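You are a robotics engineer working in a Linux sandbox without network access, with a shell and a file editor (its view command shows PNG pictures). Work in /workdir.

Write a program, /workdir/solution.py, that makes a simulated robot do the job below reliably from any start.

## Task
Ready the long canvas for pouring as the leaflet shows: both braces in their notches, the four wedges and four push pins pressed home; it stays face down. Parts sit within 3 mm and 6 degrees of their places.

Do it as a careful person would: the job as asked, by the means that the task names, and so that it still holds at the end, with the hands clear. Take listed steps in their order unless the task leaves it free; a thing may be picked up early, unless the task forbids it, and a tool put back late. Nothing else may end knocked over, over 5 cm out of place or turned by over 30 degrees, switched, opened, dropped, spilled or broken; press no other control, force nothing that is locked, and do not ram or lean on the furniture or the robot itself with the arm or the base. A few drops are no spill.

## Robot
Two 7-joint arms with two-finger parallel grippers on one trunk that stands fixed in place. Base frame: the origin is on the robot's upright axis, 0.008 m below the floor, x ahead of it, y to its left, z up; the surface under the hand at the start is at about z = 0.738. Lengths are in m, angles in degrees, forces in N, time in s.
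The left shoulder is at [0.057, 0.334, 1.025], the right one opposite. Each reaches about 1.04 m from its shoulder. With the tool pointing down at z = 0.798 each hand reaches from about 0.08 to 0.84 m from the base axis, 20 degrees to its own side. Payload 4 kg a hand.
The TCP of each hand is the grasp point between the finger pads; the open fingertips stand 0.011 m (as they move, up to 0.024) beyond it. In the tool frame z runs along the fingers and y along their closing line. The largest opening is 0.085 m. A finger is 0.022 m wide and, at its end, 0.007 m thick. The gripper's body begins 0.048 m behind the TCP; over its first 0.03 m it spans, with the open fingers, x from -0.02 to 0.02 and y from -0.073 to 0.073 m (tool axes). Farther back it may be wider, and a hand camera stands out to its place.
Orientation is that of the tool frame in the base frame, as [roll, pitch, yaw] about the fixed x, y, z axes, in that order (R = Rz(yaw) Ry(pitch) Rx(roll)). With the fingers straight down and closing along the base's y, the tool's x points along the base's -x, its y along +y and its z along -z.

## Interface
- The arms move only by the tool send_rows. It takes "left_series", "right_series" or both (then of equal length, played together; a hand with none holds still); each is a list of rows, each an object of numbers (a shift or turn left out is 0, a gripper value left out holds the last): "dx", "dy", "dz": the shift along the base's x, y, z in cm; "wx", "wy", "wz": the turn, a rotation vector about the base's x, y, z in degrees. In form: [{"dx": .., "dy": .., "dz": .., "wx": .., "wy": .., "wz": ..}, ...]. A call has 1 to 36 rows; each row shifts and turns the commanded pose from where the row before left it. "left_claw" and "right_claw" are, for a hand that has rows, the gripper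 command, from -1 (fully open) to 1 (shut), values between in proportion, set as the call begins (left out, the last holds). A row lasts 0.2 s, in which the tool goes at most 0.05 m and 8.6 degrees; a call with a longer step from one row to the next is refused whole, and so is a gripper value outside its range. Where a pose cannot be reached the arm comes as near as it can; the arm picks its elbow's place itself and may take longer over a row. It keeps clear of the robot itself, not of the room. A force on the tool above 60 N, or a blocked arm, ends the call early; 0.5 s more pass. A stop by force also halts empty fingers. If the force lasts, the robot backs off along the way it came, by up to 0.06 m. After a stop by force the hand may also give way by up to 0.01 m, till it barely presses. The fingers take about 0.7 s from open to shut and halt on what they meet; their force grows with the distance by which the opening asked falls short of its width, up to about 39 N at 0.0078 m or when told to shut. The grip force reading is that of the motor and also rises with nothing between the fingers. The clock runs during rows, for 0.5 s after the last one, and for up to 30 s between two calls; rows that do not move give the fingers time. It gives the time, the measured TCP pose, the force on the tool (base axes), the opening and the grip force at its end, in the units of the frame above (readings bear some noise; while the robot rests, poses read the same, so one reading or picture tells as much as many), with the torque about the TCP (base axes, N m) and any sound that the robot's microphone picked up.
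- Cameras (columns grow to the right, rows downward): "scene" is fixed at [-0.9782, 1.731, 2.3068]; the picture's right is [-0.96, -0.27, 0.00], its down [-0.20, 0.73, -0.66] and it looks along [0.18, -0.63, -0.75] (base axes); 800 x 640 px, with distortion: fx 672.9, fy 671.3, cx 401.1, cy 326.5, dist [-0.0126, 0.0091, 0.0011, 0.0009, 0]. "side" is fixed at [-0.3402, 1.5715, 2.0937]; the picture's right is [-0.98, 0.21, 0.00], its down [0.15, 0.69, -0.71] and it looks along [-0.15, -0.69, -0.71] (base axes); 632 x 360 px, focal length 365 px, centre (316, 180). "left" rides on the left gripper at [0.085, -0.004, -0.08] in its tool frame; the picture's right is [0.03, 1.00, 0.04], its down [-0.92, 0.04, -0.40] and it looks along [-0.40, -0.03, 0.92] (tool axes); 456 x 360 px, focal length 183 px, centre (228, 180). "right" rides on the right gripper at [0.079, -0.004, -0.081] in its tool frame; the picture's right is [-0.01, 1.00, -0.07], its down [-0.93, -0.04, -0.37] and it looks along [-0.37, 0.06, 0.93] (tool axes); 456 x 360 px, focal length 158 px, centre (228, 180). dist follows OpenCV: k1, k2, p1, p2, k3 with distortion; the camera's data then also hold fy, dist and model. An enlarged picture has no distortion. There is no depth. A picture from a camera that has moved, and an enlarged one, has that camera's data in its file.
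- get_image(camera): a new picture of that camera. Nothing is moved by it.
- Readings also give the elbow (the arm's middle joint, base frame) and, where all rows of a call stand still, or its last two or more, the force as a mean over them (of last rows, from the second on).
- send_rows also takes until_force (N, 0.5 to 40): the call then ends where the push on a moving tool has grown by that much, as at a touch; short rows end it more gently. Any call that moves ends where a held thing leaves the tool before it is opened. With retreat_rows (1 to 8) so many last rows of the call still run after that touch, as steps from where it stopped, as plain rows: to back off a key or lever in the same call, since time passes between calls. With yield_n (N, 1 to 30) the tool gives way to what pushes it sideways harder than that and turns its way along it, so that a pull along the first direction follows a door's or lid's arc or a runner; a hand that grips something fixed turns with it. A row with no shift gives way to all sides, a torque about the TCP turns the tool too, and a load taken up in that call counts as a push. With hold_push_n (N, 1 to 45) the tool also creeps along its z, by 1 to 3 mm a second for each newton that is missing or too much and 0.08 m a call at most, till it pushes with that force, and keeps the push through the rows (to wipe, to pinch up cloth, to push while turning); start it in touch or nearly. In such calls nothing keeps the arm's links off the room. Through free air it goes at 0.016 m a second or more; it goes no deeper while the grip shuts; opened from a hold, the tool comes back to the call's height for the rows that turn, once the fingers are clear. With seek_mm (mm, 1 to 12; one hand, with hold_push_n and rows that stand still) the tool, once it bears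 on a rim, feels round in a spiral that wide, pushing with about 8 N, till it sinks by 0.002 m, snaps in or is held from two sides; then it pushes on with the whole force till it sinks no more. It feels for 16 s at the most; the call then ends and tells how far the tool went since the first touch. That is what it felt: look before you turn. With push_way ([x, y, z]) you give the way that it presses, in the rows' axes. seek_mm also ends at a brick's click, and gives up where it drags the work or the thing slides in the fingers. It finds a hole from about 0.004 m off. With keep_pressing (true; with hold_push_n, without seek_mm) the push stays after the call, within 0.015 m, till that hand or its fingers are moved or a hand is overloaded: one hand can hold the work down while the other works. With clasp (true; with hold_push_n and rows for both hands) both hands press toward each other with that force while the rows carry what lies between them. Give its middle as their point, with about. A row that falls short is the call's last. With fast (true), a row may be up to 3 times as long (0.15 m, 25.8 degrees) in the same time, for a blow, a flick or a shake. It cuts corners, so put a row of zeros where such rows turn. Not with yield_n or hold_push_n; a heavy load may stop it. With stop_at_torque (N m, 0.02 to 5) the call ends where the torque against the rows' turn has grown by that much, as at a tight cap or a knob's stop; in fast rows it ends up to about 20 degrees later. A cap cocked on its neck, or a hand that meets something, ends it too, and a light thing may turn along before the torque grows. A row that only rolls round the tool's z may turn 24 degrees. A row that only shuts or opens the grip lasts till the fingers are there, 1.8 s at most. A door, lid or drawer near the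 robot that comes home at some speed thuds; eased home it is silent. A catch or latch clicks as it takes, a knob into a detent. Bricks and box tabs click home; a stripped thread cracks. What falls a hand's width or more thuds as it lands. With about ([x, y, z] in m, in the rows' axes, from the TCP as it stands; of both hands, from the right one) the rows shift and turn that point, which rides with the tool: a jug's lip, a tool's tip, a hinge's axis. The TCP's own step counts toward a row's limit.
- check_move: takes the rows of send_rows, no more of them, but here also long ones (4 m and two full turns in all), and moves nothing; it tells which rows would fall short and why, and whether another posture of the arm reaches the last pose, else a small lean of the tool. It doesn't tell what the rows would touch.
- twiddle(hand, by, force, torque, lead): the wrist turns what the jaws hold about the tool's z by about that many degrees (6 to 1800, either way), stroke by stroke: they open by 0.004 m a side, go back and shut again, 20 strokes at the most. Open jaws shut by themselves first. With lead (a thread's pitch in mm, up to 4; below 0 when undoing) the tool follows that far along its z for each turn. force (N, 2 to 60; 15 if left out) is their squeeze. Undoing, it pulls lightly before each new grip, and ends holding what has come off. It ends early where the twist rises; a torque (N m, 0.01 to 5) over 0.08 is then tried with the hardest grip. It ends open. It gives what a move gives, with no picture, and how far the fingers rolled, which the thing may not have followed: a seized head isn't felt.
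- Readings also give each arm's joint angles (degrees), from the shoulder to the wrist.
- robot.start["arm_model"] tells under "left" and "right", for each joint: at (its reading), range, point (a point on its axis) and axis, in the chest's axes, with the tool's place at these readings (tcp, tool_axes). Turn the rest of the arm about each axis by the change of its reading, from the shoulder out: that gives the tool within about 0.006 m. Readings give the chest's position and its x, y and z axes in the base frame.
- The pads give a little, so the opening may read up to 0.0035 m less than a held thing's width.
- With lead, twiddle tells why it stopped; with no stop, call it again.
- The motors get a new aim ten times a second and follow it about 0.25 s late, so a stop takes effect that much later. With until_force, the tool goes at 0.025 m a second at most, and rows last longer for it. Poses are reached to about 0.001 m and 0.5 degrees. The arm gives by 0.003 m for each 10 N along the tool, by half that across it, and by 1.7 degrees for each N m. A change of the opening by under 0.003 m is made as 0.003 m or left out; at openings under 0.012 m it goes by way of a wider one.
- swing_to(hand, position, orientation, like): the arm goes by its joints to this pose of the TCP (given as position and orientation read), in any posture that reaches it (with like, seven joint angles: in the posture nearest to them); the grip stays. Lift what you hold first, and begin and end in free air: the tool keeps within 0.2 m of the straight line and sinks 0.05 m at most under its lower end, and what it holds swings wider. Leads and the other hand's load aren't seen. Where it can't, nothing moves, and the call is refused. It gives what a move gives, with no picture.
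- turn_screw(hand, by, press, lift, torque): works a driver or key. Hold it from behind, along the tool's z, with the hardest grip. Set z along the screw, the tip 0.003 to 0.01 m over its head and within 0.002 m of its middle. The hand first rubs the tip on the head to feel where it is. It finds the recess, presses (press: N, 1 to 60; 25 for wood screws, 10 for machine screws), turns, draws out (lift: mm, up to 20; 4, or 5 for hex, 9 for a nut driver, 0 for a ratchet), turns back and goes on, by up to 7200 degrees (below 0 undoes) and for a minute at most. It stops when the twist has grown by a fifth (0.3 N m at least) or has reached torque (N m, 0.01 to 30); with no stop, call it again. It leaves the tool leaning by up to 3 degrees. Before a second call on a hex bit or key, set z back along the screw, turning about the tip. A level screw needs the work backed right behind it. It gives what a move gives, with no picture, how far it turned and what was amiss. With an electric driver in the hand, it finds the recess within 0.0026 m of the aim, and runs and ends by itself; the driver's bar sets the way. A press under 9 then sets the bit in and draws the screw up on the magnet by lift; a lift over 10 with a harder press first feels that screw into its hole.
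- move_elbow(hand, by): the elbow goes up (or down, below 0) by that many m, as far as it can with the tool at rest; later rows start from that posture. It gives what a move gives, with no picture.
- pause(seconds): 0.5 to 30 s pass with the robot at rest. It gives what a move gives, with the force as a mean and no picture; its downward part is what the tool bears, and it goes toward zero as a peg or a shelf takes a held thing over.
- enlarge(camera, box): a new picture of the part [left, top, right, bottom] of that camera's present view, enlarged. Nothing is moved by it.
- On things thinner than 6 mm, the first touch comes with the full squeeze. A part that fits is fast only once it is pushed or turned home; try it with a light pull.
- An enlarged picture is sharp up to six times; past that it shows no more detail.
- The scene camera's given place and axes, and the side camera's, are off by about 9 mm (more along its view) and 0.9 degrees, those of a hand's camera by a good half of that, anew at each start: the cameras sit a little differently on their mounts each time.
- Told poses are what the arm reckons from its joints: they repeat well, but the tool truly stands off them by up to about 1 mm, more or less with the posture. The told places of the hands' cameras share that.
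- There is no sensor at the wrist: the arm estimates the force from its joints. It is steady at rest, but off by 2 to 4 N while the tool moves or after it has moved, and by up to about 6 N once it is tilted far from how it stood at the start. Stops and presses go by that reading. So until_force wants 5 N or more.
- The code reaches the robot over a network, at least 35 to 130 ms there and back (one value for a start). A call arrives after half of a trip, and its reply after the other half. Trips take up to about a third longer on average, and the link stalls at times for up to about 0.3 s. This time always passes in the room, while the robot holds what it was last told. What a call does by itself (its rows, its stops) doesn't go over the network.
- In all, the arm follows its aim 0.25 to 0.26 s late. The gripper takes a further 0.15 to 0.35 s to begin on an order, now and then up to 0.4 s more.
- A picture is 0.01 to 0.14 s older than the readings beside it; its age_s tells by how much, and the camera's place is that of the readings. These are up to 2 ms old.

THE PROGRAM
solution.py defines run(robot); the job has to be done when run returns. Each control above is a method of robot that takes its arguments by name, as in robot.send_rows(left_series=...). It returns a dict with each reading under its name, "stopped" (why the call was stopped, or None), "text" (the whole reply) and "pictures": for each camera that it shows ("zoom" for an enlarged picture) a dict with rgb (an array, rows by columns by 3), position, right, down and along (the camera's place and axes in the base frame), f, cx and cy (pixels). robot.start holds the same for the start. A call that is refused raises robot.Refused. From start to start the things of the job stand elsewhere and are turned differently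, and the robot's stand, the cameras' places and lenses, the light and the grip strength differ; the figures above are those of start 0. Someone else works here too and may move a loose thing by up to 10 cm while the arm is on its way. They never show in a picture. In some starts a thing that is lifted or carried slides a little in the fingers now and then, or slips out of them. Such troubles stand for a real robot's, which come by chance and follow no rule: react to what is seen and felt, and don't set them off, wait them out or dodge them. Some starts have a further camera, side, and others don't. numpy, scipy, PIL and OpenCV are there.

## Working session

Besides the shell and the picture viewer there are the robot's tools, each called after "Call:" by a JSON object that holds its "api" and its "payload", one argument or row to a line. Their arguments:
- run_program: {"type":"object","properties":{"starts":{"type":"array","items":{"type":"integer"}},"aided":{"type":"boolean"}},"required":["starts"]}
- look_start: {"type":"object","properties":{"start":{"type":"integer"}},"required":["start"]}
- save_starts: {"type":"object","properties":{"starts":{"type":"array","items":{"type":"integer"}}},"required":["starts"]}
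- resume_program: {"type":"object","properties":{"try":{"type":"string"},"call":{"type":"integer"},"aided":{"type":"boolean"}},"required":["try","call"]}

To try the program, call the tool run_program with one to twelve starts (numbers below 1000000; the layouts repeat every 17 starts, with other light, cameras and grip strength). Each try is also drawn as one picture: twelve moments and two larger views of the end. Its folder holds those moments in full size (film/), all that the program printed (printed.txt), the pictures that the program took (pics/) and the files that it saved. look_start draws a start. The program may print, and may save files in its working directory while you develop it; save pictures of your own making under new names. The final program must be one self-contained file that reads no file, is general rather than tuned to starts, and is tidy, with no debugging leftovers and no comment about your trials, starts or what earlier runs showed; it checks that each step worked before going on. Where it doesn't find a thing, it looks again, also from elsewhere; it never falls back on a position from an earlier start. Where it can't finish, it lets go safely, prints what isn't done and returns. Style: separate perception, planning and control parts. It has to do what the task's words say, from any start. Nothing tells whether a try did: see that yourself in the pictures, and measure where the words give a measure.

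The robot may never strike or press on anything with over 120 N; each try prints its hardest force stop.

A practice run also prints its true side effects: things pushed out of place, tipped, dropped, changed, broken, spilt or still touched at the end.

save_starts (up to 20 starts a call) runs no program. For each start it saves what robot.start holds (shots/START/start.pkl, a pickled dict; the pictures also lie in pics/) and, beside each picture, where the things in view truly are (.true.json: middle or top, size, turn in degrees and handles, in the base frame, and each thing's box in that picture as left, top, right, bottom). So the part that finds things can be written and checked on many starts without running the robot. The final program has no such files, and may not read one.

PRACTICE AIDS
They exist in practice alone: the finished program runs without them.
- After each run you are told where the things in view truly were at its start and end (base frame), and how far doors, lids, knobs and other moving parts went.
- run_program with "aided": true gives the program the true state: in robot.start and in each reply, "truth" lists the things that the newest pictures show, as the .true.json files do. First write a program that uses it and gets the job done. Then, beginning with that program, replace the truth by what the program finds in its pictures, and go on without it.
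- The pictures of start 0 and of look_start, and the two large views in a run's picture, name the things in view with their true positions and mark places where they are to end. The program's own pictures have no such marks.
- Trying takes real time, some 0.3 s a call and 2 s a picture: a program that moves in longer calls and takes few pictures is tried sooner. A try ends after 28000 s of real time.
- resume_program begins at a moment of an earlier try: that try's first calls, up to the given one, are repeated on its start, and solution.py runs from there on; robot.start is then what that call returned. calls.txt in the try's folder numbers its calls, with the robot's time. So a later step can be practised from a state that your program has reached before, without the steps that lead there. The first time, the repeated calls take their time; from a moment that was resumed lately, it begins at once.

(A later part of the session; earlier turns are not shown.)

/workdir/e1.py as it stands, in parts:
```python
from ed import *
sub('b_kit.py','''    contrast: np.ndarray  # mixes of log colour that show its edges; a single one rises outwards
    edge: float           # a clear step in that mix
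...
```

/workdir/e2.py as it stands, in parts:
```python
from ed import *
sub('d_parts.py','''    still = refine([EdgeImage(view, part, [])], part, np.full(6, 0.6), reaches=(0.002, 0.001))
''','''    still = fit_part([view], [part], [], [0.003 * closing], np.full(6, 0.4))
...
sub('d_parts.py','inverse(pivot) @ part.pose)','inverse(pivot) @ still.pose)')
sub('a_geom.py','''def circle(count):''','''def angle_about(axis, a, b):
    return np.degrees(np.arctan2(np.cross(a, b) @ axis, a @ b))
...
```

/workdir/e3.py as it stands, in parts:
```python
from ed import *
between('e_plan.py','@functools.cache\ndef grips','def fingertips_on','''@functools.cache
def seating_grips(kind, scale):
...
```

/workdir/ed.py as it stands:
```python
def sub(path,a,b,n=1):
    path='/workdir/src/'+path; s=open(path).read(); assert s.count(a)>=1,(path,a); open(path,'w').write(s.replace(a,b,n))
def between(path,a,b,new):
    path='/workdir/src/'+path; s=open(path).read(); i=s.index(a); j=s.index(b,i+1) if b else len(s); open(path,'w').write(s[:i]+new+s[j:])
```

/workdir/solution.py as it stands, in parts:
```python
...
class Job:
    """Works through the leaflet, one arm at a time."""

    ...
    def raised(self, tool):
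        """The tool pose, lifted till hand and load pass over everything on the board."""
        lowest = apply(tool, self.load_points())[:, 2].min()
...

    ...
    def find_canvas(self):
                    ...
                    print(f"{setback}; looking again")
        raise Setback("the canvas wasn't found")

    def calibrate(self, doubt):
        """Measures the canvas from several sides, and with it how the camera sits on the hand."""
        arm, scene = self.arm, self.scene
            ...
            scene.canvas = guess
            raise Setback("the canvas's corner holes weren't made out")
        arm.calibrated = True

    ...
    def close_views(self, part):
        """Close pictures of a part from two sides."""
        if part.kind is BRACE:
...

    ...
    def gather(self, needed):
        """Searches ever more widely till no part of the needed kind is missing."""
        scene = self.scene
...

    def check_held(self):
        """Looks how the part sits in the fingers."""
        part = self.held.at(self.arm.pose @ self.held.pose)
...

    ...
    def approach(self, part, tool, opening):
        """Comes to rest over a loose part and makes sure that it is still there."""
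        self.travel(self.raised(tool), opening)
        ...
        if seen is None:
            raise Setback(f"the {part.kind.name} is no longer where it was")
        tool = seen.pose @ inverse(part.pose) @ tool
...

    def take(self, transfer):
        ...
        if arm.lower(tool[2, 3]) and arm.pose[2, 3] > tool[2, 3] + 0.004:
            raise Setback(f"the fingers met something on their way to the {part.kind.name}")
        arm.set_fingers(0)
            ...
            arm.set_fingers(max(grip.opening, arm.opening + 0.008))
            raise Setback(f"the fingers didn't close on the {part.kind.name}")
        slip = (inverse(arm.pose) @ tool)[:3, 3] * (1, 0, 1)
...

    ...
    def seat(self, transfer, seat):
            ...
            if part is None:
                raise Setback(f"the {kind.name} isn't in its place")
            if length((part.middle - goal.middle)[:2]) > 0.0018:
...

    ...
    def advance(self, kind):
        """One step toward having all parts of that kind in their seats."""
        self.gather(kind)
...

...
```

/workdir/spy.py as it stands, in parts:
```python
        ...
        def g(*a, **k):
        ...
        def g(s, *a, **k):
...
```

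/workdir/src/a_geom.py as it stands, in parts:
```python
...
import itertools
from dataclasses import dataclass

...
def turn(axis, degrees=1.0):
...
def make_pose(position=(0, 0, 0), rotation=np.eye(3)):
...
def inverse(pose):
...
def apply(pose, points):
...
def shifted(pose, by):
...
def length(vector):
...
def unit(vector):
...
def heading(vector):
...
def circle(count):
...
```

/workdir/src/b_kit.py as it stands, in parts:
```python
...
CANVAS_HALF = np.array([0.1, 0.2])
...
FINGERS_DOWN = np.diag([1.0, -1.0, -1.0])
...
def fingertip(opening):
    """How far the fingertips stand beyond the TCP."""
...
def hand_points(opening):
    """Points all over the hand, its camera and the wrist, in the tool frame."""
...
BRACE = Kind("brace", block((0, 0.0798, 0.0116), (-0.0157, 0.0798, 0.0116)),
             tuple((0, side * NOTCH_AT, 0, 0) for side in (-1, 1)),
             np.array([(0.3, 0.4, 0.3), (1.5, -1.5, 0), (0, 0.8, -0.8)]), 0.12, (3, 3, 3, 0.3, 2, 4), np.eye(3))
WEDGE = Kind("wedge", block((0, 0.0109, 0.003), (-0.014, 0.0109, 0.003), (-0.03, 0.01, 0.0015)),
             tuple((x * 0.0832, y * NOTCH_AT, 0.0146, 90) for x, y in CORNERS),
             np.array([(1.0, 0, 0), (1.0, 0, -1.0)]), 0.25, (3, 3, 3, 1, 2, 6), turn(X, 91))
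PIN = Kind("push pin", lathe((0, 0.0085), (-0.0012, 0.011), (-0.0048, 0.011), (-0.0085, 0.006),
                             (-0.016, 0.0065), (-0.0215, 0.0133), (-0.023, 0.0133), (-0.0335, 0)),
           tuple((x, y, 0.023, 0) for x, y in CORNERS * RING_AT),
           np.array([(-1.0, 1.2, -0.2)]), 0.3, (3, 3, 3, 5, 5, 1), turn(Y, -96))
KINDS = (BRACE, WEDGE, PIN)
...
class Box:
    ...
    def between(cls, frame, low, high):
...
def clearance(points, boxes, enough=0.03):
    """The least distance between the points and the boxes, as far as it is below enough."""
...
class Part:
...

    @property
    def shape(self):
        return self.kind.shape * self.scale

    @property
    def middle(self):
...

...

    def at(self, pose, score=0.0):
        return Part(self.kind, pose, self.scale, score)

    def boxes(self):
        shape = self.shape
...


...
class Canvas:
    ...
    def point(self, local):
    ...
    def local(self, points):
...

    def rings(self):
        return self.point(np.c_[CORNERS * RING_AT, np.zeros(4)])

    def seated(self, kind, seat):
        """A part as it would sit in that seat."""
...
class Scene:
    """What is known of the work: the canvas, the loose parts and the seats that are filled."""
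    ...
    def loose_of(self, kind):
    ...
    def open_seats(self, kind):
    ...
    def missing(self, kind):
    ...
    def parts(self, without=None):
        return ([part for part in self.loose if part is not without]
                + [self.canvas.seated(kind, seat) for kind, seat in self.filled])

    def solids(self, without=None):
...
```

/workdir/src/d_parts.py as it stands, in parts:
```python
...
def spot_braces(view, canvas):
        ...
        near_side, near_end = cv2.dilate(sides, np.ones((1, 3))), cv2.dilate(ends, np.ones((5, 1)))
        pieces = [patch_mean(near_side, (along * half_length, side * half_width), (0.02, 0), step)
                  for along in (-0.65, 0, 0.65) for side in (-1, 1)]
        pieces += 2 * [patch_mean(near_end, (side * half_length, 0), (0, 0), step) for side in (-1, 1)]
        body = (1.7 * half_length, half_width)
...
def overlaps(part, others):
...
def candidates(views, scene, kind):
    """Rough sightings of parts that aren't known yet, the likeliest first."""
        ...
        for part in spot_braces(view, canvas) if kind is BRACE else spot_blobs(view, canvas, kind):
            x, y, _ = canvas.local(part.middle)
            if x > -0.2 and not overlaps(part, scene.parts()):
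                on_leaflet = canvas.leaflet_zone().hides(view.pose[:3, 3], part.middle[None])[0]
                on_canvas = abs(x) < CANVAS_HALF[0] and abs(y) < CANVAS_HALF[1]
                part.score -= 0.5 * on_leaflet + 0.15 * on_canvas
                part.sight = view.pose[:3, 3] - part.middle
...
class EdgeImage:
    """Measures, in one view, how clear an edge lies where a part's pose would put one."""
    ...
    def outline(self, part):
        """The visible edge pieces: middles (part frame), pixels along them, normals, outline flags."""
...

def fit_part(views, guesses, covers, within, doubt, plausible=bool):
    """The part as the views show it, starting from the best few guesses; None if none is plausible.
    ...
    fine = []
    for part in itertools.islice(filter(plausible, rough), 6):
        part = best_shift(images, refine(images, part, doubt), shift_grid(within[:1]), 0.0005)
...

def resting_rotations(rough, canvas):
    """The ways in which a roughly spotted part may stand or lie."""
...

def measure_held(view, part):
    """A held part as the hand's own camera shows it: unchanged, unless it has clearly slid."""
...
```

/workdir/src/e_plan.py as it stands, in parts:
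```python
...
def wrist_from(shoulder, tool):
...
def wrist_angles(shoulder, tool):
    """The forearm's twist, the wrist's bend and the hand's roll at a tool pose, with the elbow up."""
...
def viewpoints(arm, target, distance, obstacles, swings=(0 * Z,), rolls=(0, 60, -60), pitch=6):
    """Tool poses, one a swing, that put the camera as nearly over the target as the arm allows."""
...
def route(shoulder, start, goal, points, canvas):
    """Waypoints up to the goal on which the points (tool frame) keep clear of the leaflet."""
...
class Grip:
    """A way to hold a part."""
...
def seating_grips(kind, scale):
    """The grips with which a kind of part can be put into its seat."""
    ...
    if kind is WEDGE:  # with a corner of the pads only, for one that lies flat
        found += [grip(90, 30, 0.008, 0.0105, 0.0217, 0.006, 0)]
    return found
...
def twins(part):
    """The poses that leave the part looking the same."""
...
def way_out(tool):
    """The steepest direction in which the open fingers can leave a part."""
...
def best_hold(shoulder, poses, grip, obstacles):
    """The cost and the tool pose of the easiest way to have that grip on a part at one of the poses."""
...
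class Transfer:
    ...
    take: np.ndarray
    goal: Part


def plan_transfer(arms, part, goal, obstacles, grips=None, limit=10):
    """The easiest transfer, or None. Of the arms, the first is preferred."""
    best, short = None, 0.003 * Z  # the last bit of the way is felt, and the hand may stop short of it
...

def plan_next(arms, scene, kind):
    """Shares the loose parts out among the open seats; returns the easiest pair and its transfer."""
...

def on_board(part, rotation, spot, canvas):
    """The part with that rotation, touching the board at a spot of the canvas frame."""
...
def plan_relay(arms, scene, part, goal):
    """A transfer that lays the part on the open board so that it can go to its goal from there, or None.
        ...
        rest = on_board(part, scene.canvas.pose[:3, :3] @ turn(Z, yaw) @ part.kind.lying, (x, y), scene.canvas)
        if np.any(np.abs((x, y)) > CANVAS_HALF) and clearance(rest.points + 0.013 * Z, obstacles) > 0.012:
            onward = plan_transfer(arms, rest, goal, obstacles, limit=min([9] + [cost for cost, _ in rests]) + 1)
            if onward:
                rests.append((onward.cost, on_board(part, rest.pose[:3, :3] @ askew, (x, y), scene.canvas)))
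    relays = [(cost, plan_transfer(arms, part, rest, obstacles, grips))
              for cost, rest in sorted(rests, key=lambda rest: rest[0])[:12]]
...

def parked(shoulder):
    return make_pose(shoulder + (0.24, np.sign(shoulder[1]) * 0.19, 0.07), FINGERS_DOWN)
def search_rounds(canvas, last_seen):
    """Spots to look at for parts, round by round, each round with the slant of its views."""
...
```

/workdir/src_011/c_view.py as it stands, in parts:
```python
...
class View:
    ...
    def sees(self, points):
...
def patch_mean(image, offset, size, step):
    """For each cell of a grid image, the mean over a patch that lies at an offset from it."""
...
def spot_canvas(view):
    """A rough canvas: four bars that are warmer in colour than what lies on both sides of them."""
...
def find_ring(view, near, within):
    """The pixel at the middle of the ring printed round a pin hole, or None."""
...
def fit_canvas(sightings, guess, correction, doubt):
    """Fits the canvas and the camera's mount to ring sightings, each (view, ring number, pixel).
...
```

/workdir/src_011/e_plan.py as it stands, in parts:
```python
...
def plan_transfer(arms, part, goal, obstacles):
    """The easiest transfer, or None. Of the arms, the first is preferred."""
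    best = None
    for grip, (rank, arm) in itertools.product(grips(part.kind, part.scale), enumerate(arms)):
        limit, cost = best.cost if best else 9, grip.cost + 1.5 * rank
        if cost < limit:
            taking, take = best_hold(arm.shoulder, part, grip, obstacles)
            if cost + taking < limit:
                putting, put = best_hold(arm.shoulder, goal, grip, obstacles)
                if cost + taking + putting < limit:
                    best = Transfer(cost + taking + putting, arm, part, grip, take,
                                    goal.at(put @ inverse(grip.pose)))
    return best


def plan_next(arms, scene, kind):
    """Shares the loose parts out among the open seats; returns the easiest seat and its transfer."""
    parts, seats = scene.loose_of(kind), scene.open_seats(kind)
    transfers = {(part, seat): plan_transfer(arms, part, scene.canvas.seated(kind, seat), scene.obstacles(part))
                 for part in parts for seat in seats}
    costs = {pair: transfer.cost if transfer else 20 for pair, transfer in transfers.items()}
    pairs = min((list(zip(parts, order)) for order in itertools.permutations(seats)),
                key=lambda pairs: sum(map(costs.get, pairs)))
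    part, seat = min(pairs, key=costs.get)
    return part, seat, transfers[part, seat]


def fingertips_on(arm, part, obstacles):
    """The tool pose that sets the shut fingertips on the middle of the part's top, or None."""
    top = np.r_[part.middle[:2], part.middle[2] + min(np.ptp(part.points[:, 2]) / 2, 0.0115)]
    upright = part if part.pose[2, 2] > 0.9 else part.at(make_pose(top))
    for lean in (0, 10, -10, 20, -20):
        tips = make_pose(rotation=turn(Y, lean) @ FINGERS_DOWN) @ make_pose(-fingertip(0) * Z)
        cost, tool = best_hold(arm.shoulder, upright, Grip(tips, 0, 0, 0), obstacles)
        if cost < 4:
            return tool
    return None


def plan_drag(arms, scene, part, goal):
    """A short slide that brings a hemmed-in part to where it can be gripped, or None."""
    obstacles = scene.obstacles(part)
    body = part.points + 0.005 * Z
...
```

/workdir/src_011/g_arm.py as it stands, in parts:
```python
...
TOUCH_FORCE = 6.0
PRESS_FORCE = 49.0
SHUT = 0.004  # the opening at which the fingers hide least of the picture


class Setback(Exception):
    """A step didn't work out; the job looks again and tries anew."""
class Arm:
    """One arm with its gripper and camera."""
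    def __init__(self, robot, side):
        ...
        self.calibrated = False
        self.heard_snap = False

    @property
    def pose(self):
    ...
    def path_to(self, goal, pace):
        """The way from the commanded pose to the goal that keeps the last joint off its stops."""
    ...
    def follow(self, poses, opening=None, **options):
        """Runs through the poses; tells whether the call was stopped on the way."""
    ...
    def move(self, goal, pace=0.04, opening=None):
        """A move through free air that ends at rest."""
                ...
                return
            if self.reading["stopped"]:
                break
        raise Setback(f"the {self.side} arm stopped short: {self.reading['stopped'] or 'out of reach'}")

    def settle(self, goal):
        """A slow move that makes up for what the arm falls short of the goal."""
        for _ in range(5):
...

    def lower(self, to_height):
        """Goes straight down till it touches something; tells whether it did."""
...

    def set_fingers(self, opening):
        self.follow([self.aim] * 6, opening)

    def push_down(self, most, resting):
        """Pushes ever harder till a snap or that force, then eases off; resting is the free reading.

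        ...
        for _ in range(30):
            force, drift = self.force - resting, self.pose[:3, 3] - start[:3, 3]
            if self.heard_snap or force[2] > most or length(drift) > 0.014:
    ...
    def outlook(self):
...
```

```bash
cd /workdir && cat > e4.py <<'EOF'
from ed import *
sub('e_plan.py','grip(90, 30, 0.008, 0.0105, 0.0217, 0.006, 0)','grip(90, -30, 0.0093, 0.0105, 0.0217, 0.006, -2)')
sub('e_plan.py','''    goal: Part


def plan_transfer''','''    goal: Part
    relay: bool = False  # whether the goal is only a stop on the way to a seat


def plan_transfer''')
between('e_plan.py','def plan_next','def on_board','')
between('e_plan.py','''    relays = [(cost, plan_transfer''','def parked','''    best = None
    for cost, rest in sorted(rests, key=lambda rest: rest[0])[:12]:
        relay = plan_transfer(arms, part, rest, obstacles, grips, best.cost - cost if best else 10)
        if relay:
            best = replace(relay, cost=relay.cost + cost, relay=True)
    return best


def plan_way(arms, scene, part, goal):
    """The first transfer on the part's way to its goal, or None."""
    return plan_transfer(arms, part, goal, scene.obstacles(part)) or plan_relay(arms, scene, part, goal)


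def plan_next(arms, scene, kind):
    """Shares the loose parts out among the open seats; returns the next pair and its transfer.

    A part that lies on the canvas goes first. Far seats come before near ones, which are easier to
    reach with a part that has to be picked up lying.
    """
    parts, seats = scene.loose_of(kind), scene.open_seats(kind)
    ways = {(part, seat): plan_way(arms, scene, part, scene.canvas.seated(kind, seat))
            for part in parts for seat in seats}
    costs = {pair: way.cost + 10 * way.relay if way else 50 for pair, way in ways.items()}
    pairs = min((list(zip(parts, order)) for order in itertools.permutations(seats)),
                key=lambda pairs: sum(map(costs.get, pairs)))
    part, seat = min(pairs, key=lambda pair: (not scene.canvas.covers(pair[0].middle), -pair[1][0], costs[pair]))
    return part, seat, ways[part, seat]


def fingertips_on(arm, part, obstacles):
    """The tool pose that sets the shut fingertips on the middle of the part's top, or None."""
    top = np.r_[part.middle[:2], part.middle[2] + min(np.ptp(part.points[:, 2]) / 2, 0.0115)]
    tops = twins(part if part.upright else Part(PIN, make_pose(top), 1))
    for lean in (0, 10, -10, 20, -20):
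        tips = make_pose(rotation=turn(Y, lean) @ FINGERS_DOWN) @ make_pose(-fingertip(0) * Z)
        cost, tool = best_hold(arm.shoulder, tops, Grip(tips, 0, 0, 0), obstacles)
        if cost < 4:
            return tool
    return None


def plan_drag(arms, scene, part, goal):
    """A short slide that brings a hemmed-in part to where it can be gripped, or None."""
    others = replace(scene, loose=[other for other in scene.loose if other is not part])
    obstacles = others.obstacles()
    body = part.points + 0.005 * Z
    foot = np.r_[part.middle[:2], part.points[:, 2].min() - 0.003] + np.c_[0.01 * circle(4), np.zeros(4)]
    room = min(clearance(body, obstacles) - 0.0005, 0.001)
    slides = []
    for distance, way in itertools.product((0.02, 0.04), circle(12)):
        slide = distance * scene.canvas.pose[:3, :2] @ way
        if (all(clearance(body + share * slide, obstacles) > room for share in (0.25, 0.5, 0.75, 1))
                and all(clearance(point[None] + slide, obstacles) < 0.001 for point in foot)):
            transfer = plan_way(arms, others, part.at(shifted(part.pose, slide)), goal)
            if transfer:
                slides.append((transfer.cost + 10 * (transfer.relay + distance), slide))
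    return min(slides, key=lambda slide: slide[0])[1] if slides else None


def entry_offsets(canvas, kind, seat):
    """Where to try a part's way in, one try after the other; a wedge keeps to the notch's bevelled wall."""
    outward, left = np.sign(seat[0] or 1) * canvas.pose[:3, 0], canvas.pose[:3, 1]
    tries = {BRACE: [(0, 0), (0, 1.5), (0, -1.5), (0, 3), (0, -3)],
             WEDGE: [(0.6, 0), (2, 0), (-0.8, 0), (1, 2), (1, -2), (3.4, 0), (-2.2, 0)],
             PIN: [(0, 0), (2.5, 0), (-2.5, 0), (0, 2.5), (0, -2.5), (0, 0)]}[kind]
    return [(a * outward + b * left) / 1000 for a, b in tries]


''')
sub('a_geom.py','from dataclasses import dataclass','from dataclasses import dataclass, replace')
sub('b_kit.py','''    def at(self, pose, score=0.0):''','''    @property
    def upright(self):
        return self.pose[2, 2] > 0.9

    def at(self, pose, score=0.0):''')
sub('b_kit.py','''    def rings(self):''','''    def covers(self, point):
        return np.all(np.abs(self.local(point)[:2]) < CANVAS_HALF)

    def rings(self):''')
sub('b_kit.py','for kind, seat in self.filled])','for kind, seat in self.filled if (kind, seat) != without])')
sub('e_plan.py','if np.any(np.abs((x, y)) > CANVAS_HALF) and','if not scene.canvas.covers(rest.middle) and')
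sub('d_parts.py','''            x, y, _ = canvas.local(part.middle)
            if x > -0.2 and''','''            if canvas.local(part.middle)[0] > -0.2 and''')
sub('d_parts.py','''                on_canvas = abs(x) < CANVAS_HALF[0] and abs(y) < CANVAS_HALF[1]
                part.score -= 0.5 * on_leaflet + 0.15 * on_canvas''','''                part.score -= 0.5 * on_leaflet + 0.15 * canvas.covers(part.middle)''')
between('d_parts.py','def resting_rotations','def measure_held','''def usual_rotations(rough, canvas):
    """The usual ways in which a roughly spotted part stands or lies."""
    if rough.kind is BRACE:
        slopes = [0 * Z] + [side * 11 * canvas.pose[:3, axis] for axis in (0, 1) for side in (-1, 1)]
        return [turn(slope) @ rough.pose[:3, :3] @ turn(Z, yaw) for slope in slopes for yaw in (-3, 0, 3)]
    standing = [turn(Z, yaw) for yaw in (range(0, 180, 15) if rough.kind is WEDGE else [0])]
    lying = [turn(Z, yaw) @ rough.kind.lying for yaw in range(0, 360, 15)]
    return [canvas.pose[:3, :3] @ rotation for rotation in standing + lying]


def all_rotations(rough):
    """All the ways in which it may have come to rest."""
    if rough.kind is BRACE:
        return [turn(Z, heading(rough.pose[:, 0])) @ turn(Y, pitch) @ turn(X, roll)
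                for pitch in range(-20, 21, 4) for roll in range(-75, 91, 15)]
    if rough.kind is WEDGE:
        tilts = [turn(Y, roll) @ turn(X, tilt)
                 for roll in range(-90, 91, 30) for tilt in range(0, 181, 30) if abs(roll) < 90 or not tilt]
    else:
        tilts = [turn(Y, -tilt) for tilt in (0, 20, 40, 60, 78, 96, 115, 135, 155, 180)]
    return [turn(Z, yaw) @ tilt for tilt in tilts for yaw in range(0, 360, 15)]


def at_rest(part, solids):
    """Whether the part neither floats nor sinks into anything; a tip may stick in a hole."""
    points = part.points
    body = points[points[:, 2] > part.middle[2]] if part.kind is not BRACE and part.pose[2, 2] > 0.5 else points
    return clearance(points, solids) < 0.005 and clearance(body, solids) > -0.004


def measure_loose(views, rough, canvas, solids):
    """The usual pose that suits a roughly spotted part best, or None."""
    height = canvas.local(rough.middle)[2]
    guesses = [rough.centred(rough.middle + np.divide(rough.sight, rough.sight[2]) * (level - height), rotation)
               for level in (-0.038, -0.023, -0.008, 0.007) for rotation in usual_rotations(rough, canvas)]
    within = rough.pose[:3, :3] * ((0.018, 0.009, 0.006) if rough.kind is BRACE else (0.009, 0.009, 0.006))
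    return fit_part(views, guesses, solids, within.T, rough.kind.doubt, lambda part: at_rest(part, solids))


def measure_fallen(views, rough, solids):
    """Of all poses, the one that suits a part best whose place is about known, or None."""
    guesses = [rough.centred(rough.middle, rotation) for rotation in all_rotations(rough)] + [rough]
    return fit_part(views, guesses, solids, np.diag((0.006, 0.006, 0.009)), (3, 3, 3, 8, 8, 8),
                    lambda part: at_rest(part, solids), tries=16)


def measure_seated(views, part, solids):
    """The part that the views show in or close to a seat."""
    return fit_part(views, [part], solids, (part.pose[:3, :3] * (0.0075, 0.003, 0.003)).T, (3, 3, 1, 1, 1, 2))


def sits_well(part, goal):
    """Whether a measured part is in its seat, or in the mouth of it so that a push takes it home."""
    off = part.middle - goal.middle
    if part.kind is BRACE:
        return part.score > 0.78 and length(off[:2]) < 0.002 and off[2] < 0.005
    return part.score > 0.55 and length(off[:2]) < 0.004


def measure_again(view, part, solids):
    """The part where one more view shows it, or None if that view shows it gone."""
    if EdgeImage(view, part, solids).outline(part)[3].sum() < 7:
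        return part
    seen = fit_part([view], [part], solids, 0.003 * np.eye(3)[:2], (1, 1, 0.3, 0.3, 0.3, 1))
    return seen if seen.score > 0.5 else None


''')
sub('d_parts.py','doubt, plausible=bool):','doubt, plausible=bool, tries=6):')
sub('d_parts.py','rough), 6):','rough), tries):')
sub('b_kit.py','''    def boxes(self):''','''    def centred(self, middle, rotation):
        return self.at(make_pose(middle - rotation @ self.at(np.eye(4)).middle, rotation))

    def boxes(self):''')
sub('d_parts.py','''        pieces = [patch_mean(near_side, (along * half_length, side * half_width), (0.02, 0), step)
                  for along in (-0.65, 0, 0.65) for side in (-1, 1)]
''','''        pieces = [patch_mean(near_side, (along * half_length, side * 0.9 * half_width), (0.02, 0), step)
                  for along in (-0.65, 0, 0.65) for side in (-1, 1)]
''')
sub('g_arm.py','''PRESS_FORCE = 49.0
''','''PUSH_FORCES = {BRACE: 10.0, WEDGE: 25.0, PIN: 50.0}  # the most that a held part is pushed with
PRESS_FORCE = 50.0  # the most that the shut fingertips press with
''')
sub('g_arm.py','''            if self.reading["stopped"]:
                break
        raise Setback(f"the {self.side} arm stopped short: {self.reading['stopped'] or 'out of reach'}")
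''','''            if self.reading["stopped"]:
                raise Setback(f"the {self.side} arm {self.reading['stopped']}")
            self.reading = self.robot.move_elbow(hand=self.side, by=0.2)
            self.aim = self.pose
        raise Setback(f"the {self.side} arm fell short of a pose")
''')
between('g_arm.py','    def lower','    def set_fingers','''    def lower(self, to_height, along=Z):
        """Goes down till it touches something; tells whether it did."""
        self.free_force, self.heard_snap = self.force, False
        goal = shifted(self.aim, (to_height - self.pose[2, 3]) * along / along[2])
        return self.follow(self.path_to(goal, 0.002), until_force=TOUCH_FORCE)

''')
sub('g_arm.py','''        self.heard_snap = False

''','''        self.free_force = self.force  # what the force read before the last touch
        self.heard_snap = False

''')
sub('g_arm.py','''most, resting):
        """Pushes ever harder till a snap or that force, then eases off; resting is the free reading.''','''most):
        """After a touch, pushes ever harder till a snap or that force, then eases off.''')
sub('g_arm.py','self.force - resting','self.force - self.free_force')
EOF
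python3 e4.py && cat > src/h_job.py <<'EOF'
class Job:
    """Works through the leaflet, one arm at a time."""

    def __init__(self, robot):
        self.troubles = Setback, robot.Refused
        self.arms = [Arm(robot, "right"), Arm(robot, "left")]  # the one at work comes first
        self.scene = None
        self.canvas_known = False  # whether the arm at work has measured it since it was last touched
        self.seen_by = {}          # loose part -> the arm that measured it
        self.last_seen = None      # about where a part went out of sight
        self.held = None           # the part in the hand, in the tool frame
        self.taken_from = None

    @property
    def arm(self):
        return self.arms[0]

    # ---- getting about ---------------------------------------------------------------------------

    def load_points(self):
        return hand_points(SHUT) if self.held is None else np.r_[hand_points(SHUT), self.held.points]

    def raised(self, tool):
        """The tool pose, lifted till hand and load pass over everything on the board."""
        lowest = apply(tool, self.load_points())[:, 2].min()
        return shifted(tool, max(0, self.scene.canvas.pose[2, 3] + 0.04 - lowest) * Z)

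    def rise(self):
        goal = self.raised(self.arm.aim)
        if goal[2, 3] > self.arm.aim[2, 3] + 0.005:
            self.arm.move(goal, pace=0.008)

    def travel(self, goal, opening=SHUT):
        self.rise()
        for stop in route(self.arm.shoulder, self.arm.aim, goal, self.load_points(), self.scene.canvas):
            self.arm.move(stop, *((0.025, None) if self.held else (0.04, opening)))

    def change_arms(self):
        self.travel(parked(self.arm.shoulder))
        self.arms.reverse()
        self.canvas_known = False

    # ---- looking at the canvas -------------------------------------------------------------------

    def views_of(self, target, distance, span, swings=(0 * Z,)):
        views = []
        for tool in viewpoints(self.arm, target, distance, self.scene.obstacles(), swings):
            self.travel(tool)
            views.append(self.arm.look(target, span))
        return views

    def sight_rings(self, numbers, within):
        """Sightings of those rings from where the hand is."""
        sightings = []
        for number in numbers:
            ring = self.scene.canvas.rings()[number]
            if self.arm.outlook().sees(ring):
                view = self.arm.look(ring, 2 * within + 0.04)
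                pixel = find_ring(view, ring, within)
                if pixel is not None:
                    sightings.append((view, number, pixel))
        return sightings

    def visit_rings(self, numbers, within, distance, **stance):
        """Sightings of those rings from over their middle."""
        middle = self.scene.canvas.rings()[numbers].mean(0)
        for tool in viewpoints(self.arm, middle, distance, self.scene.obstacles(), **stance):
            self.travel(tool)
        return self.sight_rings(numbers, within)

    def find_canvas(self):
        self.arms[1].move(parked(self.arms[1].shoulder), opening=SHUT)
        for ahead, left in ((0.36, 0.11), (0.46, 0), (0.36, -0.15), (0.4, 0.3)):
            try:
                self.arm.move(make_pose(self.arm.shoulder + (ahead, left, 0.055), FINGERS_DOWN), opening=SHUT)
                canvas = spot_canvas(self.arm.look())
                if canvas is not None:
                    self.scene = Scene(canvas, [], [])
                    return self.calibrate((50, 50, 5, 20, 6))
            except self.troubles as trouble:
                print(f"{trouble}; looking again")
        raise Setback("the canvas wasn't found")

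    def calibrate(self, doubt):
        """Measures the canvas from several sides, and with it how the camera sits on the hand."""
        arm, scene, guess = self.arm, self.scene, self.scene.canvas
        rings = list(np.argsort(np.abs(length(guess.rings() - arm.shoulder) - 0.55)))
        stances = [(rings, 0.28, 80, 22), (rings, 0.28, -80, 22), (rings, 0.22, 0, 6)]
        stances += [([ring], 0.16, roll, 6) for ring in rings[:2] for roll in (90, 0, -90)]
        sightings = self.sight_rings(rings, 0.03)
        for numbers, distance, roll, pitch in stances + [(None, 0, 0, 0)]:
            scene.canvas, arm.correction, misses = fit_canvas(sightings, guess, np.eye(4),
                                                              doubt + (4, 4, 6, 0.6, 0.6, 0.6))
            if numbers:
                sightings += self.visit_rings(numbers, 0.1 * distance, distance, rolls=[roll], pitch=pitch)
        if np.sum(misses < 0.0012) < 7:
            scene.canvas = guess
            raise Setback("the canvas's corner holes weren't made out")
        arm.calibrated = True

    def check_canvas(self):
        """Measures the canvas anew if it was touched, since it has play between its cleats."""
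        scene = self.scene
        if not self.arm.calibrated:
            self.calibrate((3, 3, 0.5, 1, 0.2))
        rings = [PIN.seats.index(seat) for seat in scene.open_seats(PIN)]
        for within, distance in ((0.008, 0.18), (0.04, 0.25)):
            if not self.canvas_known:
                sightings = [seen for ring in rings for seen in self.visit_rings([ring], within, distance)]
                canvas, _, misses = fit_canvas(sightings, scene.canvas, self.arm.correction, (9, 9, 1, 0.01, 0.1))
                if np.sum(misses < 0.0015) >= min(2, len(rings)):
                    scene.canvas, self.canvas_known = canvas, True
        if not self.canvas_known:
            raise Setback("the canvas's corner holes weren't made out")

    # ---- looking at parts ------------------------------------------------------------------------

    def close_views(self, part, slant=1.0, crosswise=False):
        """Close pictures of a part from two sides."""
        if part.kind is BRACE:
            distance, span, swing = 0.28, 0.23, 12 * part.pose[:3, 0]
        else:
            distance, span, swing = 0.19, 0.09, 17 * unit((part.middle - self.arm.shoulder) * (1, 1, 0))
        swing = slant * (np.cross(Z, swing) if crosswise else swing)
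        return self.views_of(part.middle, distance, span, (swing, -swing))

    def add_loose(self, rough):
        """Takes a close look at what may be a part, and a closer one if it doesn't stand as usual."""
        scene, views = self.scene, self.close_views(rough)
        least, clear = (0.7, 0.82) if rough.kind is BRACE else (0.55, 0.68)
        part = views and measure_loose(views, rough, scene.canvas, scene.solids())
        if part and part.score > 0.6 * least and not (part.upright and part.score > clear):
            part = measure_fallen(views + self.close_views(part, 1.2, crosswise=True), part, scene.solids())
        if part and part.score > least and not overlaps(part, scene.parts()):
            scene.loose.append(part)
            self.seen_by[part] = self.arm

    def gather(self, needed):
        """Searches ever more widely till no part of the needed kind is missing."""
        scene = self.scene
        for spots, swing in search_rounds(scene.canvas, self.last_seen):
            if not scene.missing(needed):
                break
            if len(spots) > 1 and self.arm.side != "right":
                self.change_arms()
            views = [view for spot in spots for view in self.views_of(spot, 0.36, 0.39, [swing])]
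            for kind in filter(scene.missing, KINDS):
                for rough in candidates(views, scene, kind)[:scene.missing(kind) + 4]:
                    if scene.missing(kind) and not overlaps(rough, scene.parts()):
                        self.add_loose(rough)
        self.last_seen = None

    def forget(self, part):
        self.scene.loose.remove(part)
        self.last_seen = part.middle

    def still_holds(self):
        if self.held and self.arm.opening < 0.002:
            self.last_seen, self.held = apply(self.arm.pose, self.held.middle), None
        return self.held is not None

    def check_held(self):
        """Looks how the part sits in the fingers."""
        part = self.held.at(self.arm.pose @ self.held.pose)
        target = apply(self.arm.pose, (0.05, 0, 0.02)) if part.kind is BRACE else part.middle
        part = measure_held(self.arm.look(target, 0.15 if part.kind is BRACE else 0.06), part)
        self.held = part.at(inverse(self.arm.pose) @ part.pose)

    # ---- handling --------------------------------------------------------------------------------

    def approach(self, part, tool, opening):
        """Comes to rest over a loose part and makes sure that it is still there."""
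        self.travel(self.raised(shifted(tool, 0.022 * way_out(tool))), opening)
        view = self.arm.look(part.middle, 0.2 if part.kind is BRACE else 0.07)
        self.forget(part)
        seen = measure_again(view, part, self.scene.solids())
        if seen is None:
            raise Setback(f"the {part.kind.name} is no longer where it was")
        if part.upright:
            part, tool = seen, seen.pose @ inverse(part.pose) @ tool
        self.arm.settle(shifted(tool, 0.022 * way_out(tool)))
        return part, tool

    def take(self, transfer):
        """Grips a loose part and lifts it. Beside a low one the fingertips first feel for the ground."""
        arm, grip = self.arm, transfer.grip
        part, tool = self.approach(transfer.part, transfer.take, grip.opening)
        gap = apply(tool, hand_points(round(grip.opening, 3)))[:, 2].min() - part.points[:, 2].min()
        low = part.kind is not BRACE and gap < 0.004
        if arm.lower(tool[2, 3] - 0.007 * low, way_out(tool)):
            if arm.pose[2, 3] > tool[2, 3] + 0.004:
                raise Setback(f"the fingers met something on their way to the {part.kind.name}")
            if low:
                tool[2, 3] = arm.pose[2, 3] + gap
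        if low:
            arm.move(tool)
        arm.set_fingers(0)
        if abs(arm.opening - grip.width) > (0.0055 if transfer.relay else 0.003) or arm.opening < 0.002:
            arm.set_fingers(max(grip.opening, arm.opening + 0.008))
            raise Setback(f"the fingers didn't close on the {part.kind.name}")
        slip = (inverse(arm.pose) @ tool)[:3, 3] * (1, 0, 1)
        self.held, self.taken_from = part.at(shifted(inverse(grip.pose), slip)), part.at(tool @ inverse(grip.pose))
        self.rise()

    def set_down(self, goal, aside=0 * Z):
        """Lowers the held part toward the goal till it touches."""
        tool = goal.pose @ inverse(self.held.pose)
        over_cloth = -0.05 * tool[:3, 0] * (1, 1, 0) * (goal.kind is BRACE)  # a plain ground for its end
        self.travel(self.raised(shifted(tool, over_cloth)))
        self.check_held()
        tool = shifted(goal.pose @ inverse(self.held.pose), aside)
        self.arm.settle(shifted(tool, 0.022 * Z))
        self.canvas_known = False
        self.arm.lower(tool[2, 3] - 0.01)
        if not self.still_holds():
            raise Setback(f"the {goal.kind.name} slipped out of the fingers")

    def let_go(self, opening):
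        arm = self.arm
        arm.set_fingers(opening)
        self.last_seen, self.held = apply(arm.pose, self.held.middle), None
        arm.move(shifted(arm.aim, 0.02 * way_out(arm.aim)), pace=0.008)
        self.rise()

    def insert(self, goal, seat):
        """Feels for the held part's way into its seat and pushes it in."""
        def proud():
            return (self.arm.pose @ self.held.pose - goal.pose)[2, 3]

        for count, aside in enumerate(entry_offsets(self.scene.canvas, goal.kind, seat)):
            self.set_down(goal, aside)
            if proud() < 0.0095 + 0.0005 * count:
                self.arm.push_down(PUSH_FORCES[goal.kind])
                if self.arm.heard_snap or proud() < 0.006:
                    return
        raise Setback(f"the {goal.kind.name} didn't go in")

    def press(self, goal, obstacles):
        """Presses a part in its seat with the shut fingertips; tells whether it is home then."""
        arm, tool = self.arm, fingertips_on(self.arm, goal, obstacles)
        if tool is None:
            return False
        self.travel(self.raised(tool), opening=0)
        arm.settle(shifted(tool, 0.016 * Z))
        if not arm.lower(tool[2, 3] - 0.006):
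            return False
        arm.push_down(PRESS_FORCE)
        return arm.heard_snap or abs(apply(arm.pose, hand_points(0))[:, 2].min() - goal.pose[2, 3]) < 0.003

    def is_home(self, kind, seat):
        """Whether the part just put in is home. A wedge or pin that wasn't both heard and seen is pressed."""
        scene, snapped = self.scene, self.arm.heard_snap
        if kind is BRACE:
            self.check_canvas()
        goal = scene.canvas.seated(kind, seat)
        views = self.close_views(goal)
        seen = bool(views) and sits_well(measure_seated(views, goal, scene.solids((kind, seat))), goal)
        if kind is BRACE or seen == snapped:
            return seen
        return self.press(goal, scene.obstacles((kind, seat))) or snapped

    def fill(self, seat, transfer):
        kind = transfer.part.kind
        self.take(transfer)
        self.insert(transfer.goal, seat)
        self.scene.filled.append((kind, seat))
        self.let_go(transfer.grip.opening)
        if not self.is_home(kind, seat):
            self.scene.filled.remove((kind, seat))
            raise Setback(f"the {kind.name} isn't in its place")
        self.last_seen = None

    def lay_out(self, transfer):
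        self.take(transfer)
        self.set_down(transfer.goal)
        self.let_go(transfer.grip.opening)

    def drag(self, part, goal):
        """Slides a part that can't be gripped over the ground, under the shut fingertips."""
        arm = self.arm
        slide = plan_drag(self.arms, self.scene, part, goal)
        tool = fingertips_on(arm, part, self.scene.obstacles(part))
        if slide is None or tool is None:
            self.forget(part)
            if slide is not None:
                self.change_arms()
            raise Setback(f"the {part.kind.name} can't be gripped where it lies")
        part, tool = self.approach(part, tool, SHUT)
        self.canvas_known = False
        if arm.lower(tool[2, 3] - 0.01):
            arm.move(shifted(arm.aim, -0.002 * Z))
            arm.move(shifted(arm.aim, slide), pace=0.0025)
        self.last_seen = part.middle + slide

    def empty_hand(self):
        """Puts a part that is still held back where it came from, or else down where the hand is."""
        try:
            if self.still_holds():
                self.set_down(self.taken_from)
        except self.troubles:
            self.arm.lower(self.arm.pose[2, 3] - 0.12 * self.still_holds())
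        if self.still_holds():
            self.let_go(self.arm.opening + 0.01)

    # ---- the job ---------------------------------------------------------------------------------

    def advance(self, kind):
        """One step toward having all parts of that kind in their seats."""
        scene = self.scene
        self.empty_hand()
        self.check_canvas()
        if self.last_seen is not None or not scene.loose_of(kind):
            self.gather(kind)
            self.check_canvas()
        if not scene.loose_of(kind):
            raise Setback(f"a {kind.name} wasn't found")
        part, seat, transfer = plan_next(self.arms, scene, kind)
        if transfer is None:
            self.drag(part, scene.canvas.seated(kind, seat))
        elif transfer.arm is not self.arm:
            self.change_arms()
        elif self.seen_by[part] is not self.arm:
            self.forget(part)
            self.add_loose(part)
        elif transfer.relay:
            self.lay_out(transfer)
        else:
            self.fill(seat, transfer)

    def fill_one(self, kind):
        """Goes on till one more seat of that kind is filled."""
        before, setbacks = len(self.scene.filled), 0
        for _ in range(MOST_STEPS):
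            try:
                self.advance(kind)
            except self.troubles as trouble:
                print(f"Setback: {trouble}")
                self.arm.aim = self.arm.pose
                setbacks += 1
            if len(self.scene.filled) > before:
                return
            if setbacks == MOST_SETBACKS:
                break
        raise Setback(f"no way was found to seat another {kind.name}")

    def work(self):
        self.find_canvas()
        for kind in KINDS:
            while self.scene.open_seats(kind):
                self.fill_one(kind)

    def clear_hands(self):
        if self.scene is not None:
            self.empty_hand()
            self.travel(parked(self.arm.shoulder))

    def undone(self):
        counts = {kind: len(self.scene.open_seats(kind) if self.scene else kind.seats) for kind in KINDS}
        return [f"{count} {kind.name}(s)" for kind, count in counts.items() if count]


def run(robot):
    job = Job(robot)
    for stage in (job.work, job.clear_hands):
        try:
            stage()
        except job.troubles as trouble:
            print(f"Stopped: {trouble}")
    print(f"Not in place: {', '.join(job.undone())}" if job.undone() else "The canvas is ready for pouring.")
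EOF
python3 - <<'EOF'
from ed import *
sub('g_arm.py','''hide least of the picture
''','''hide least of the picture
MOST_STEPS, MOST_SETBACKS = 24, 8  # for one seat
''')
EOF
python3 t5.py 2>&1 | tail -18; timeout 500 python3 t7.py | cut -d'|' -f1
```

```text
0 R0.4/10 R2.5/0 | R0.4/0 R0.4/0 R0.4/0 R0.7/30e | R0.0/0 R0.0/0 R0.0/0 R0.1/0 | 1s
1 R0.4/0 R0.8/0 | R0.6/10 R0.6/10 R0.7/30e R0.8/30e | R0.1/0 R0.1/0 R0.1/0 R0.3/10 | 1s
2 R0.4/10 R0.7/10 | R0.4/0 R0.4/0 R0.3/0 R0.7/30e | R0.0/0 R0.0/0 R0.0/0 R0.0/0 | 1s
3 R0.1/0 R0.3/10 | R0.6/10 R1.1/10 R0.8/30e R1.4/30e | R0.1/0 R0.3/10 R0.1/0 R0.1/0 | 1s
4 R0.3/0 R1.9/20 | R0.4/0 R0.5/0 R0.3/30e R0.4/30e | R0.0/0 R0.0/0 R0.0/0 R0.1/0 | 1s
5 R0.4/10 L2.7/20 | R0.6/10 R0.6/10 R0.5/30e R0.6/30e | R0.1/0 R0.1/0 R0.1/0 R0.3/10 | 1s
6 R0.2/0 R1.2/0 | R0.5/0 R0.6/10 R0.3/0 R0.8/30e | R0.0/0 R0.0/0 R0.0/0 R0.1/0 | 1s
7 R0.2/0 R0.4/10 | R0.4/0 R0.4/0 R0.4/0 R0.6/30e | R0.0/0 R0.0/0 R0.0/0 R0.1/0 | 1s
8 R0.1/0 R0.2/0 | R0.4/0 R0.5/0 R0.2/30e R0.4/30e | R0.0/0 R0.0/0 R0.0/0 R0.1/0 | 1s
9 R0.2/0 R1.4/10 | R0.4/0 R0.6/10 R0.5/30e R0.6/30e | R0.1/0 R0.1/0 R0.1/0 R0.1/0 | 1s
10 R0.2/0 R1.2/0 | R0.9/10 R2.2/20 R0.5/0 R0.5/0 | R0.3/10 R1.0/20 R0.1/0 R0.1/0 | 1s
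11 R0.3/0 R1.8/10 | R0.5/0 R1.0/10 R0.4/0 R1.2/30e | R0.0/0 R0.3/10 R0.0/0 R0.0/0 | 1s
12 R0.2/0 NONE | R0.4/0 R0.4/0 R0.3/30e R0.3/0 | R0.0/0 R0.0/0 R0.0/0 R0.1/0 | 9s
13 R0.2/0 R0.5/0 | R0.4/0 R0.4/0 R0.4/30e R0.4/0 | R0.0/0 R0.1/0 R0.0/0 R0.1/0 | 1s
14 R0.4/10 NONE | R0.4/0 R0.4/0 R0.3/0 R0.4/0 | R0.0/0 R0.0/0 R0.0/0 R0.1/0 | 9s
15 R0.2/0 R1.9/10 | R1.6/20 L2.1/0 R0.7/10 L1.8/30e | R0.2/0 R0.7/10 R0.0/0 R0.0/0 | 1s
16 R0.2/0 R0.2/0 | R0.4/0 R0.4/0 R0.4/30e R0.4/0 | R0.1/0 R0.0/0 R0.0/0 R0.1/0 | 1s
0 R2>R1.7(-.14,.28) R2>R1.7(-.14,.28) R4>L3.3(-.14,.10) R5>L4.5(-.14,.10) 
1 R2>R1.6(-.14,.28) R2>R1.7(-.14,.28) R3>R2.2(-.14,.28) R5>L3.9(-.14,.10) 
2 R2>R1.7(-.14,.28) R2>R1.8(-.14,.28) R4>L3.2(-.14,-.27) R5>L3.9(-.14,-.27) 
3 R2>R1.4(-.14,.28) R2>R1.4(-.14,.28) R3>R2.0(-.14,.28) R4>L3.5(-.14,-.10) 
4 R2>R1.4(-.14,.27) R2>R1.4(-.14,.27) R5>L4.5(-.14,.27) NONE 
5 R2>R1.4(-.14,.27) R2>R1.5(-.14,.27) R2>R1.9(-.14,.27) R4>L3.5(-.04,-.27) 
6 R2>R1.5(-.04,.27) R2>R1.6(-.04,.27) R4>R2.8(-.04,.27) R6>L5.0(-.14,.10) 
7 R2>R1.8(-.14,.28) R2>R1.8(-.14,.28) R4>L3.5(-.14,.10) NONE 
8 R2>R1.6(-.14,.28) R2>R1.6(-.14,.28) R4>L3.5(-.14,.28) NONE 
9 R2>R1.2(-.04,.28) R2>R1.2(-.04,.28) R3>R2.1(-.04,.28) R4>L3.8(-.14,.10) 
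10 R3>R2.8(-.14,-.28) R3>R2.6(-.14,-.28) R5>L4.1(-.14,.28) NONE 
11 R2>R1.7(-.14,.28) R3>R2.0(-.14,.28) R4>L3.0(-.14,-.10) NONE 
12 R2>R1.6(-.04,.28) R2>R1.6(-.04,.28) R5>L3.5(-.14,.10) R6>L4.5(-.14,.10) 
13 NONE R3>L3.2(-.14,.28) R5>L4.9(-.14,.28) NONE 
14 R2>R1.7(-.04,.28) R2>R1.8(-.04,.28) R4>L3.9(-.14,.28) NONE 
15 R4>R2.8(-.14,.28) R4>L3.1(-.14,-.10) R4>R2.9(-.14,.28) R4>L3.6(-.14,-.10) 
16 R2>R1.7(-.14,.28) R2>R1.8(-.14,.28) R5>L3.3(-.14,.10) NONE 
```

```bash
cd /workdir && python3 - <<'EOF'
from ed import *
sub('e_plan.py','0.0217, 0.006, -2)','0.0217, 0.006, 2.5)')
sub('e_plan.py','limit=min([9] + [cost for cost, _ in rests]) + 1)','limit=min([10] + [cost for cost, _ in rests]) + 1)')
sub('e_plan.py','grips=None, limit=10)','grips=None, limit=12)')
EOF
python3 t5.py 2>&1 | cut -d'|' -f2 | tr '\n' '|'; cat > t8.py <<'EOF'
from t7 import *
for i in (13,15):
    S=scene_from_truth(TT.get(i) or truth(i)); g=seating_grips(WEDGE,S.canvas.scale)[-1]
    print(i,S.canvas.pose[:3,3],heading(S.canvas.pose[:,0]))
    for s in WEDGE.seats:
        print(s,[(a.side,np.round(wrist_angles(a.shoulder,p@g.pose)),round(length(wrist_from(a.shoulder,p@g.pose)),2)) for a in arms for p in twins(S.canvas.seated(WEDGE,s))])
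for i in range(17):
    S=scene_from_truth(TT.get(i) or truth(i)); g=seating_grips(WEDGE,S.canvas.scale)[-1]
    print(i,*['%.1f'%min(best_hold(a.shoulder,[shifted(p,.003*Z) for p in twins(w)],g,S.obstacles(w))[0] for a in arms) for w in S.loose_of(WEDGE)],end=' | ')
EOF
python3 t8.py
```

```text
 R0.5/0 R0.7/10 R0.4/0 R0.4/0 | R1.2/10 R1.7/20 R0.6/10 R0.6/0 | R0.4/0 R0.7/10 R0.4/0 R0.4/0 | R1.1/10 R1.7/20 R0.6/10 L1.9/0 | R0.5/0 R0.7/10 R0.4/0 R0.4/0 | R1.1/10 R1.6/20 R0.6/10 R0.6/0 | R0.7/10 R1.4/20 R0.4/0 R0.4/0 | R0.4/0 R0.7/10 R0.4/0 R0.4/0 | R0.4/0 R0.5/0 R0.4/0 R0.4/0 | R1.1/10 R1.8/20 R0.4/0 R0.6/10 | R0.9/10 R2.2/20 R0.5/0 R0.5/0 | R0.5/0 R1.0/10 R0.5/0 L1.8/0 | R0.4/0 R0.4/0 R0.3/0 R0.4/0 | R0.4/0 R0.4/0 R0.4/0 R0.5/10 | R0.4/0 R0.4/0 R0.3/0 R0.4/0 | R1.6/20 L2.1/0 R0.7/10 L1.8/0 | R0.4/0 R0.5/0 R0.4/0 R0.4/0 |13 [ 0.423 -0.404  0.784] -13.999999999999998
(-0.0832, -0.0667, 0.0146, 90) [('R', array([165.,  52.,  12.]), 0.13), ('R', array([-3., 65.,  4.]), 0.47), ('L', array([  28.,   83., -111.]), 0.74), ('L', array([-24., 112.,  53.]), 0.93)]
(-0.0832, 0.0667, 0.0146, 90) [('R', array([-155.,   44.,  -14.]), 0.15), ('R', array([ 6., 65., -7.]), 0.47), ('L', array([ 37.,  49., -93.]), 0.62), ('L', array([-22., 115.,  47.]), 0.84)]
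(0.0832, 0.0667, 0.0146, 90) [('R', array([-152.,   18.,   12.]), 0.29), ('R', array([ 4., 89., -6.]), 0.64), ('L', array([  27.,   60., -118.]), 0.71), ('L', array([-19., 117.,  40.]), 0.97)]
(0.0832, -0.0667, 0.0146, 90) [('R', array([163.,  19.,  -7.]), 0.29), ('R', array([-2., 89.,  4.]), 0.63), ('L', array([  26.,   78., -120.]), 0.82), ('L', array([-21., 115.,  46.]), 1.05)]
15 [ 0.593 -0.049  0.781] 13.999999999999998
(-0.0832, -0.0667, 0.0146, 90) [('R', array([-149.,   13.,   19.]), 0.34), ('R', array([ 3., 99., -6.]), 0.68), ('L', array([ 39.,  49., -81.]), 0.59), ('L', array([-24., 113.,  53.]), 0.77)]
(-0.0832, 0.0667, 0.0146, 90) [('R', array([-93.,  16.,  57.]), 0.39), ('R', array([  9., 106., -17.]), 0.71), ('L', array([ 54.,  35., -65.]), 0.46), ('L', array([-19.,  91.,  36.]), 0.68)]
(0.0832, 0.0667, 0.0146, 90) [('R', array([-36.,  19., 125.]), 0.54), ('R', array([  8., 122., -17.]), 0.87), ('L', array([ 45.,  34., -92.]), 0.55), ('L', array([-18., 118.,  37.]), 0.81)]
(0.0832, -0.0667, 0.0146, 90) [('R', array([-26.,  10., 146.]), 0.5), ('R', array([  3., 123.,  -6.]), 0.85), ('L', array([  33.,   52., -102.]), 0.66), ('L', array([-21., 116.,  45.]), 0.89)]
0 0.1 0.1 0.1 0.3 | 1 0.0 0.3 0.3 0.5 | 2 0.0 0.1 0.1 0.4 | 3 0.0 0.0 0.5 1.0 | 4 0.3 0.2 0.3 0.4 | 5 0.0 0.3 0.3 0.4 | 6 0.0 0.3 0.3 0.5 | 7 0.1 0.3 0.3 0.4 | 8 0.1 0.2 0.3 0.3 | 9 0.0 0.3 0.3 0.5 | 10 0.1 0.1 0.6 0.7 | 11 0.1 0.1 0.4 0.7 | 12 0.1 0.1 0.3 0.3 | 13 0.1 0.1 0.3 0.3 | 14 0.1 0.2 0.3 0.3 | 15 0.0 0.0 0.0 1.2 | 16 0.1 0.1 0.2 0.3 | 
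```

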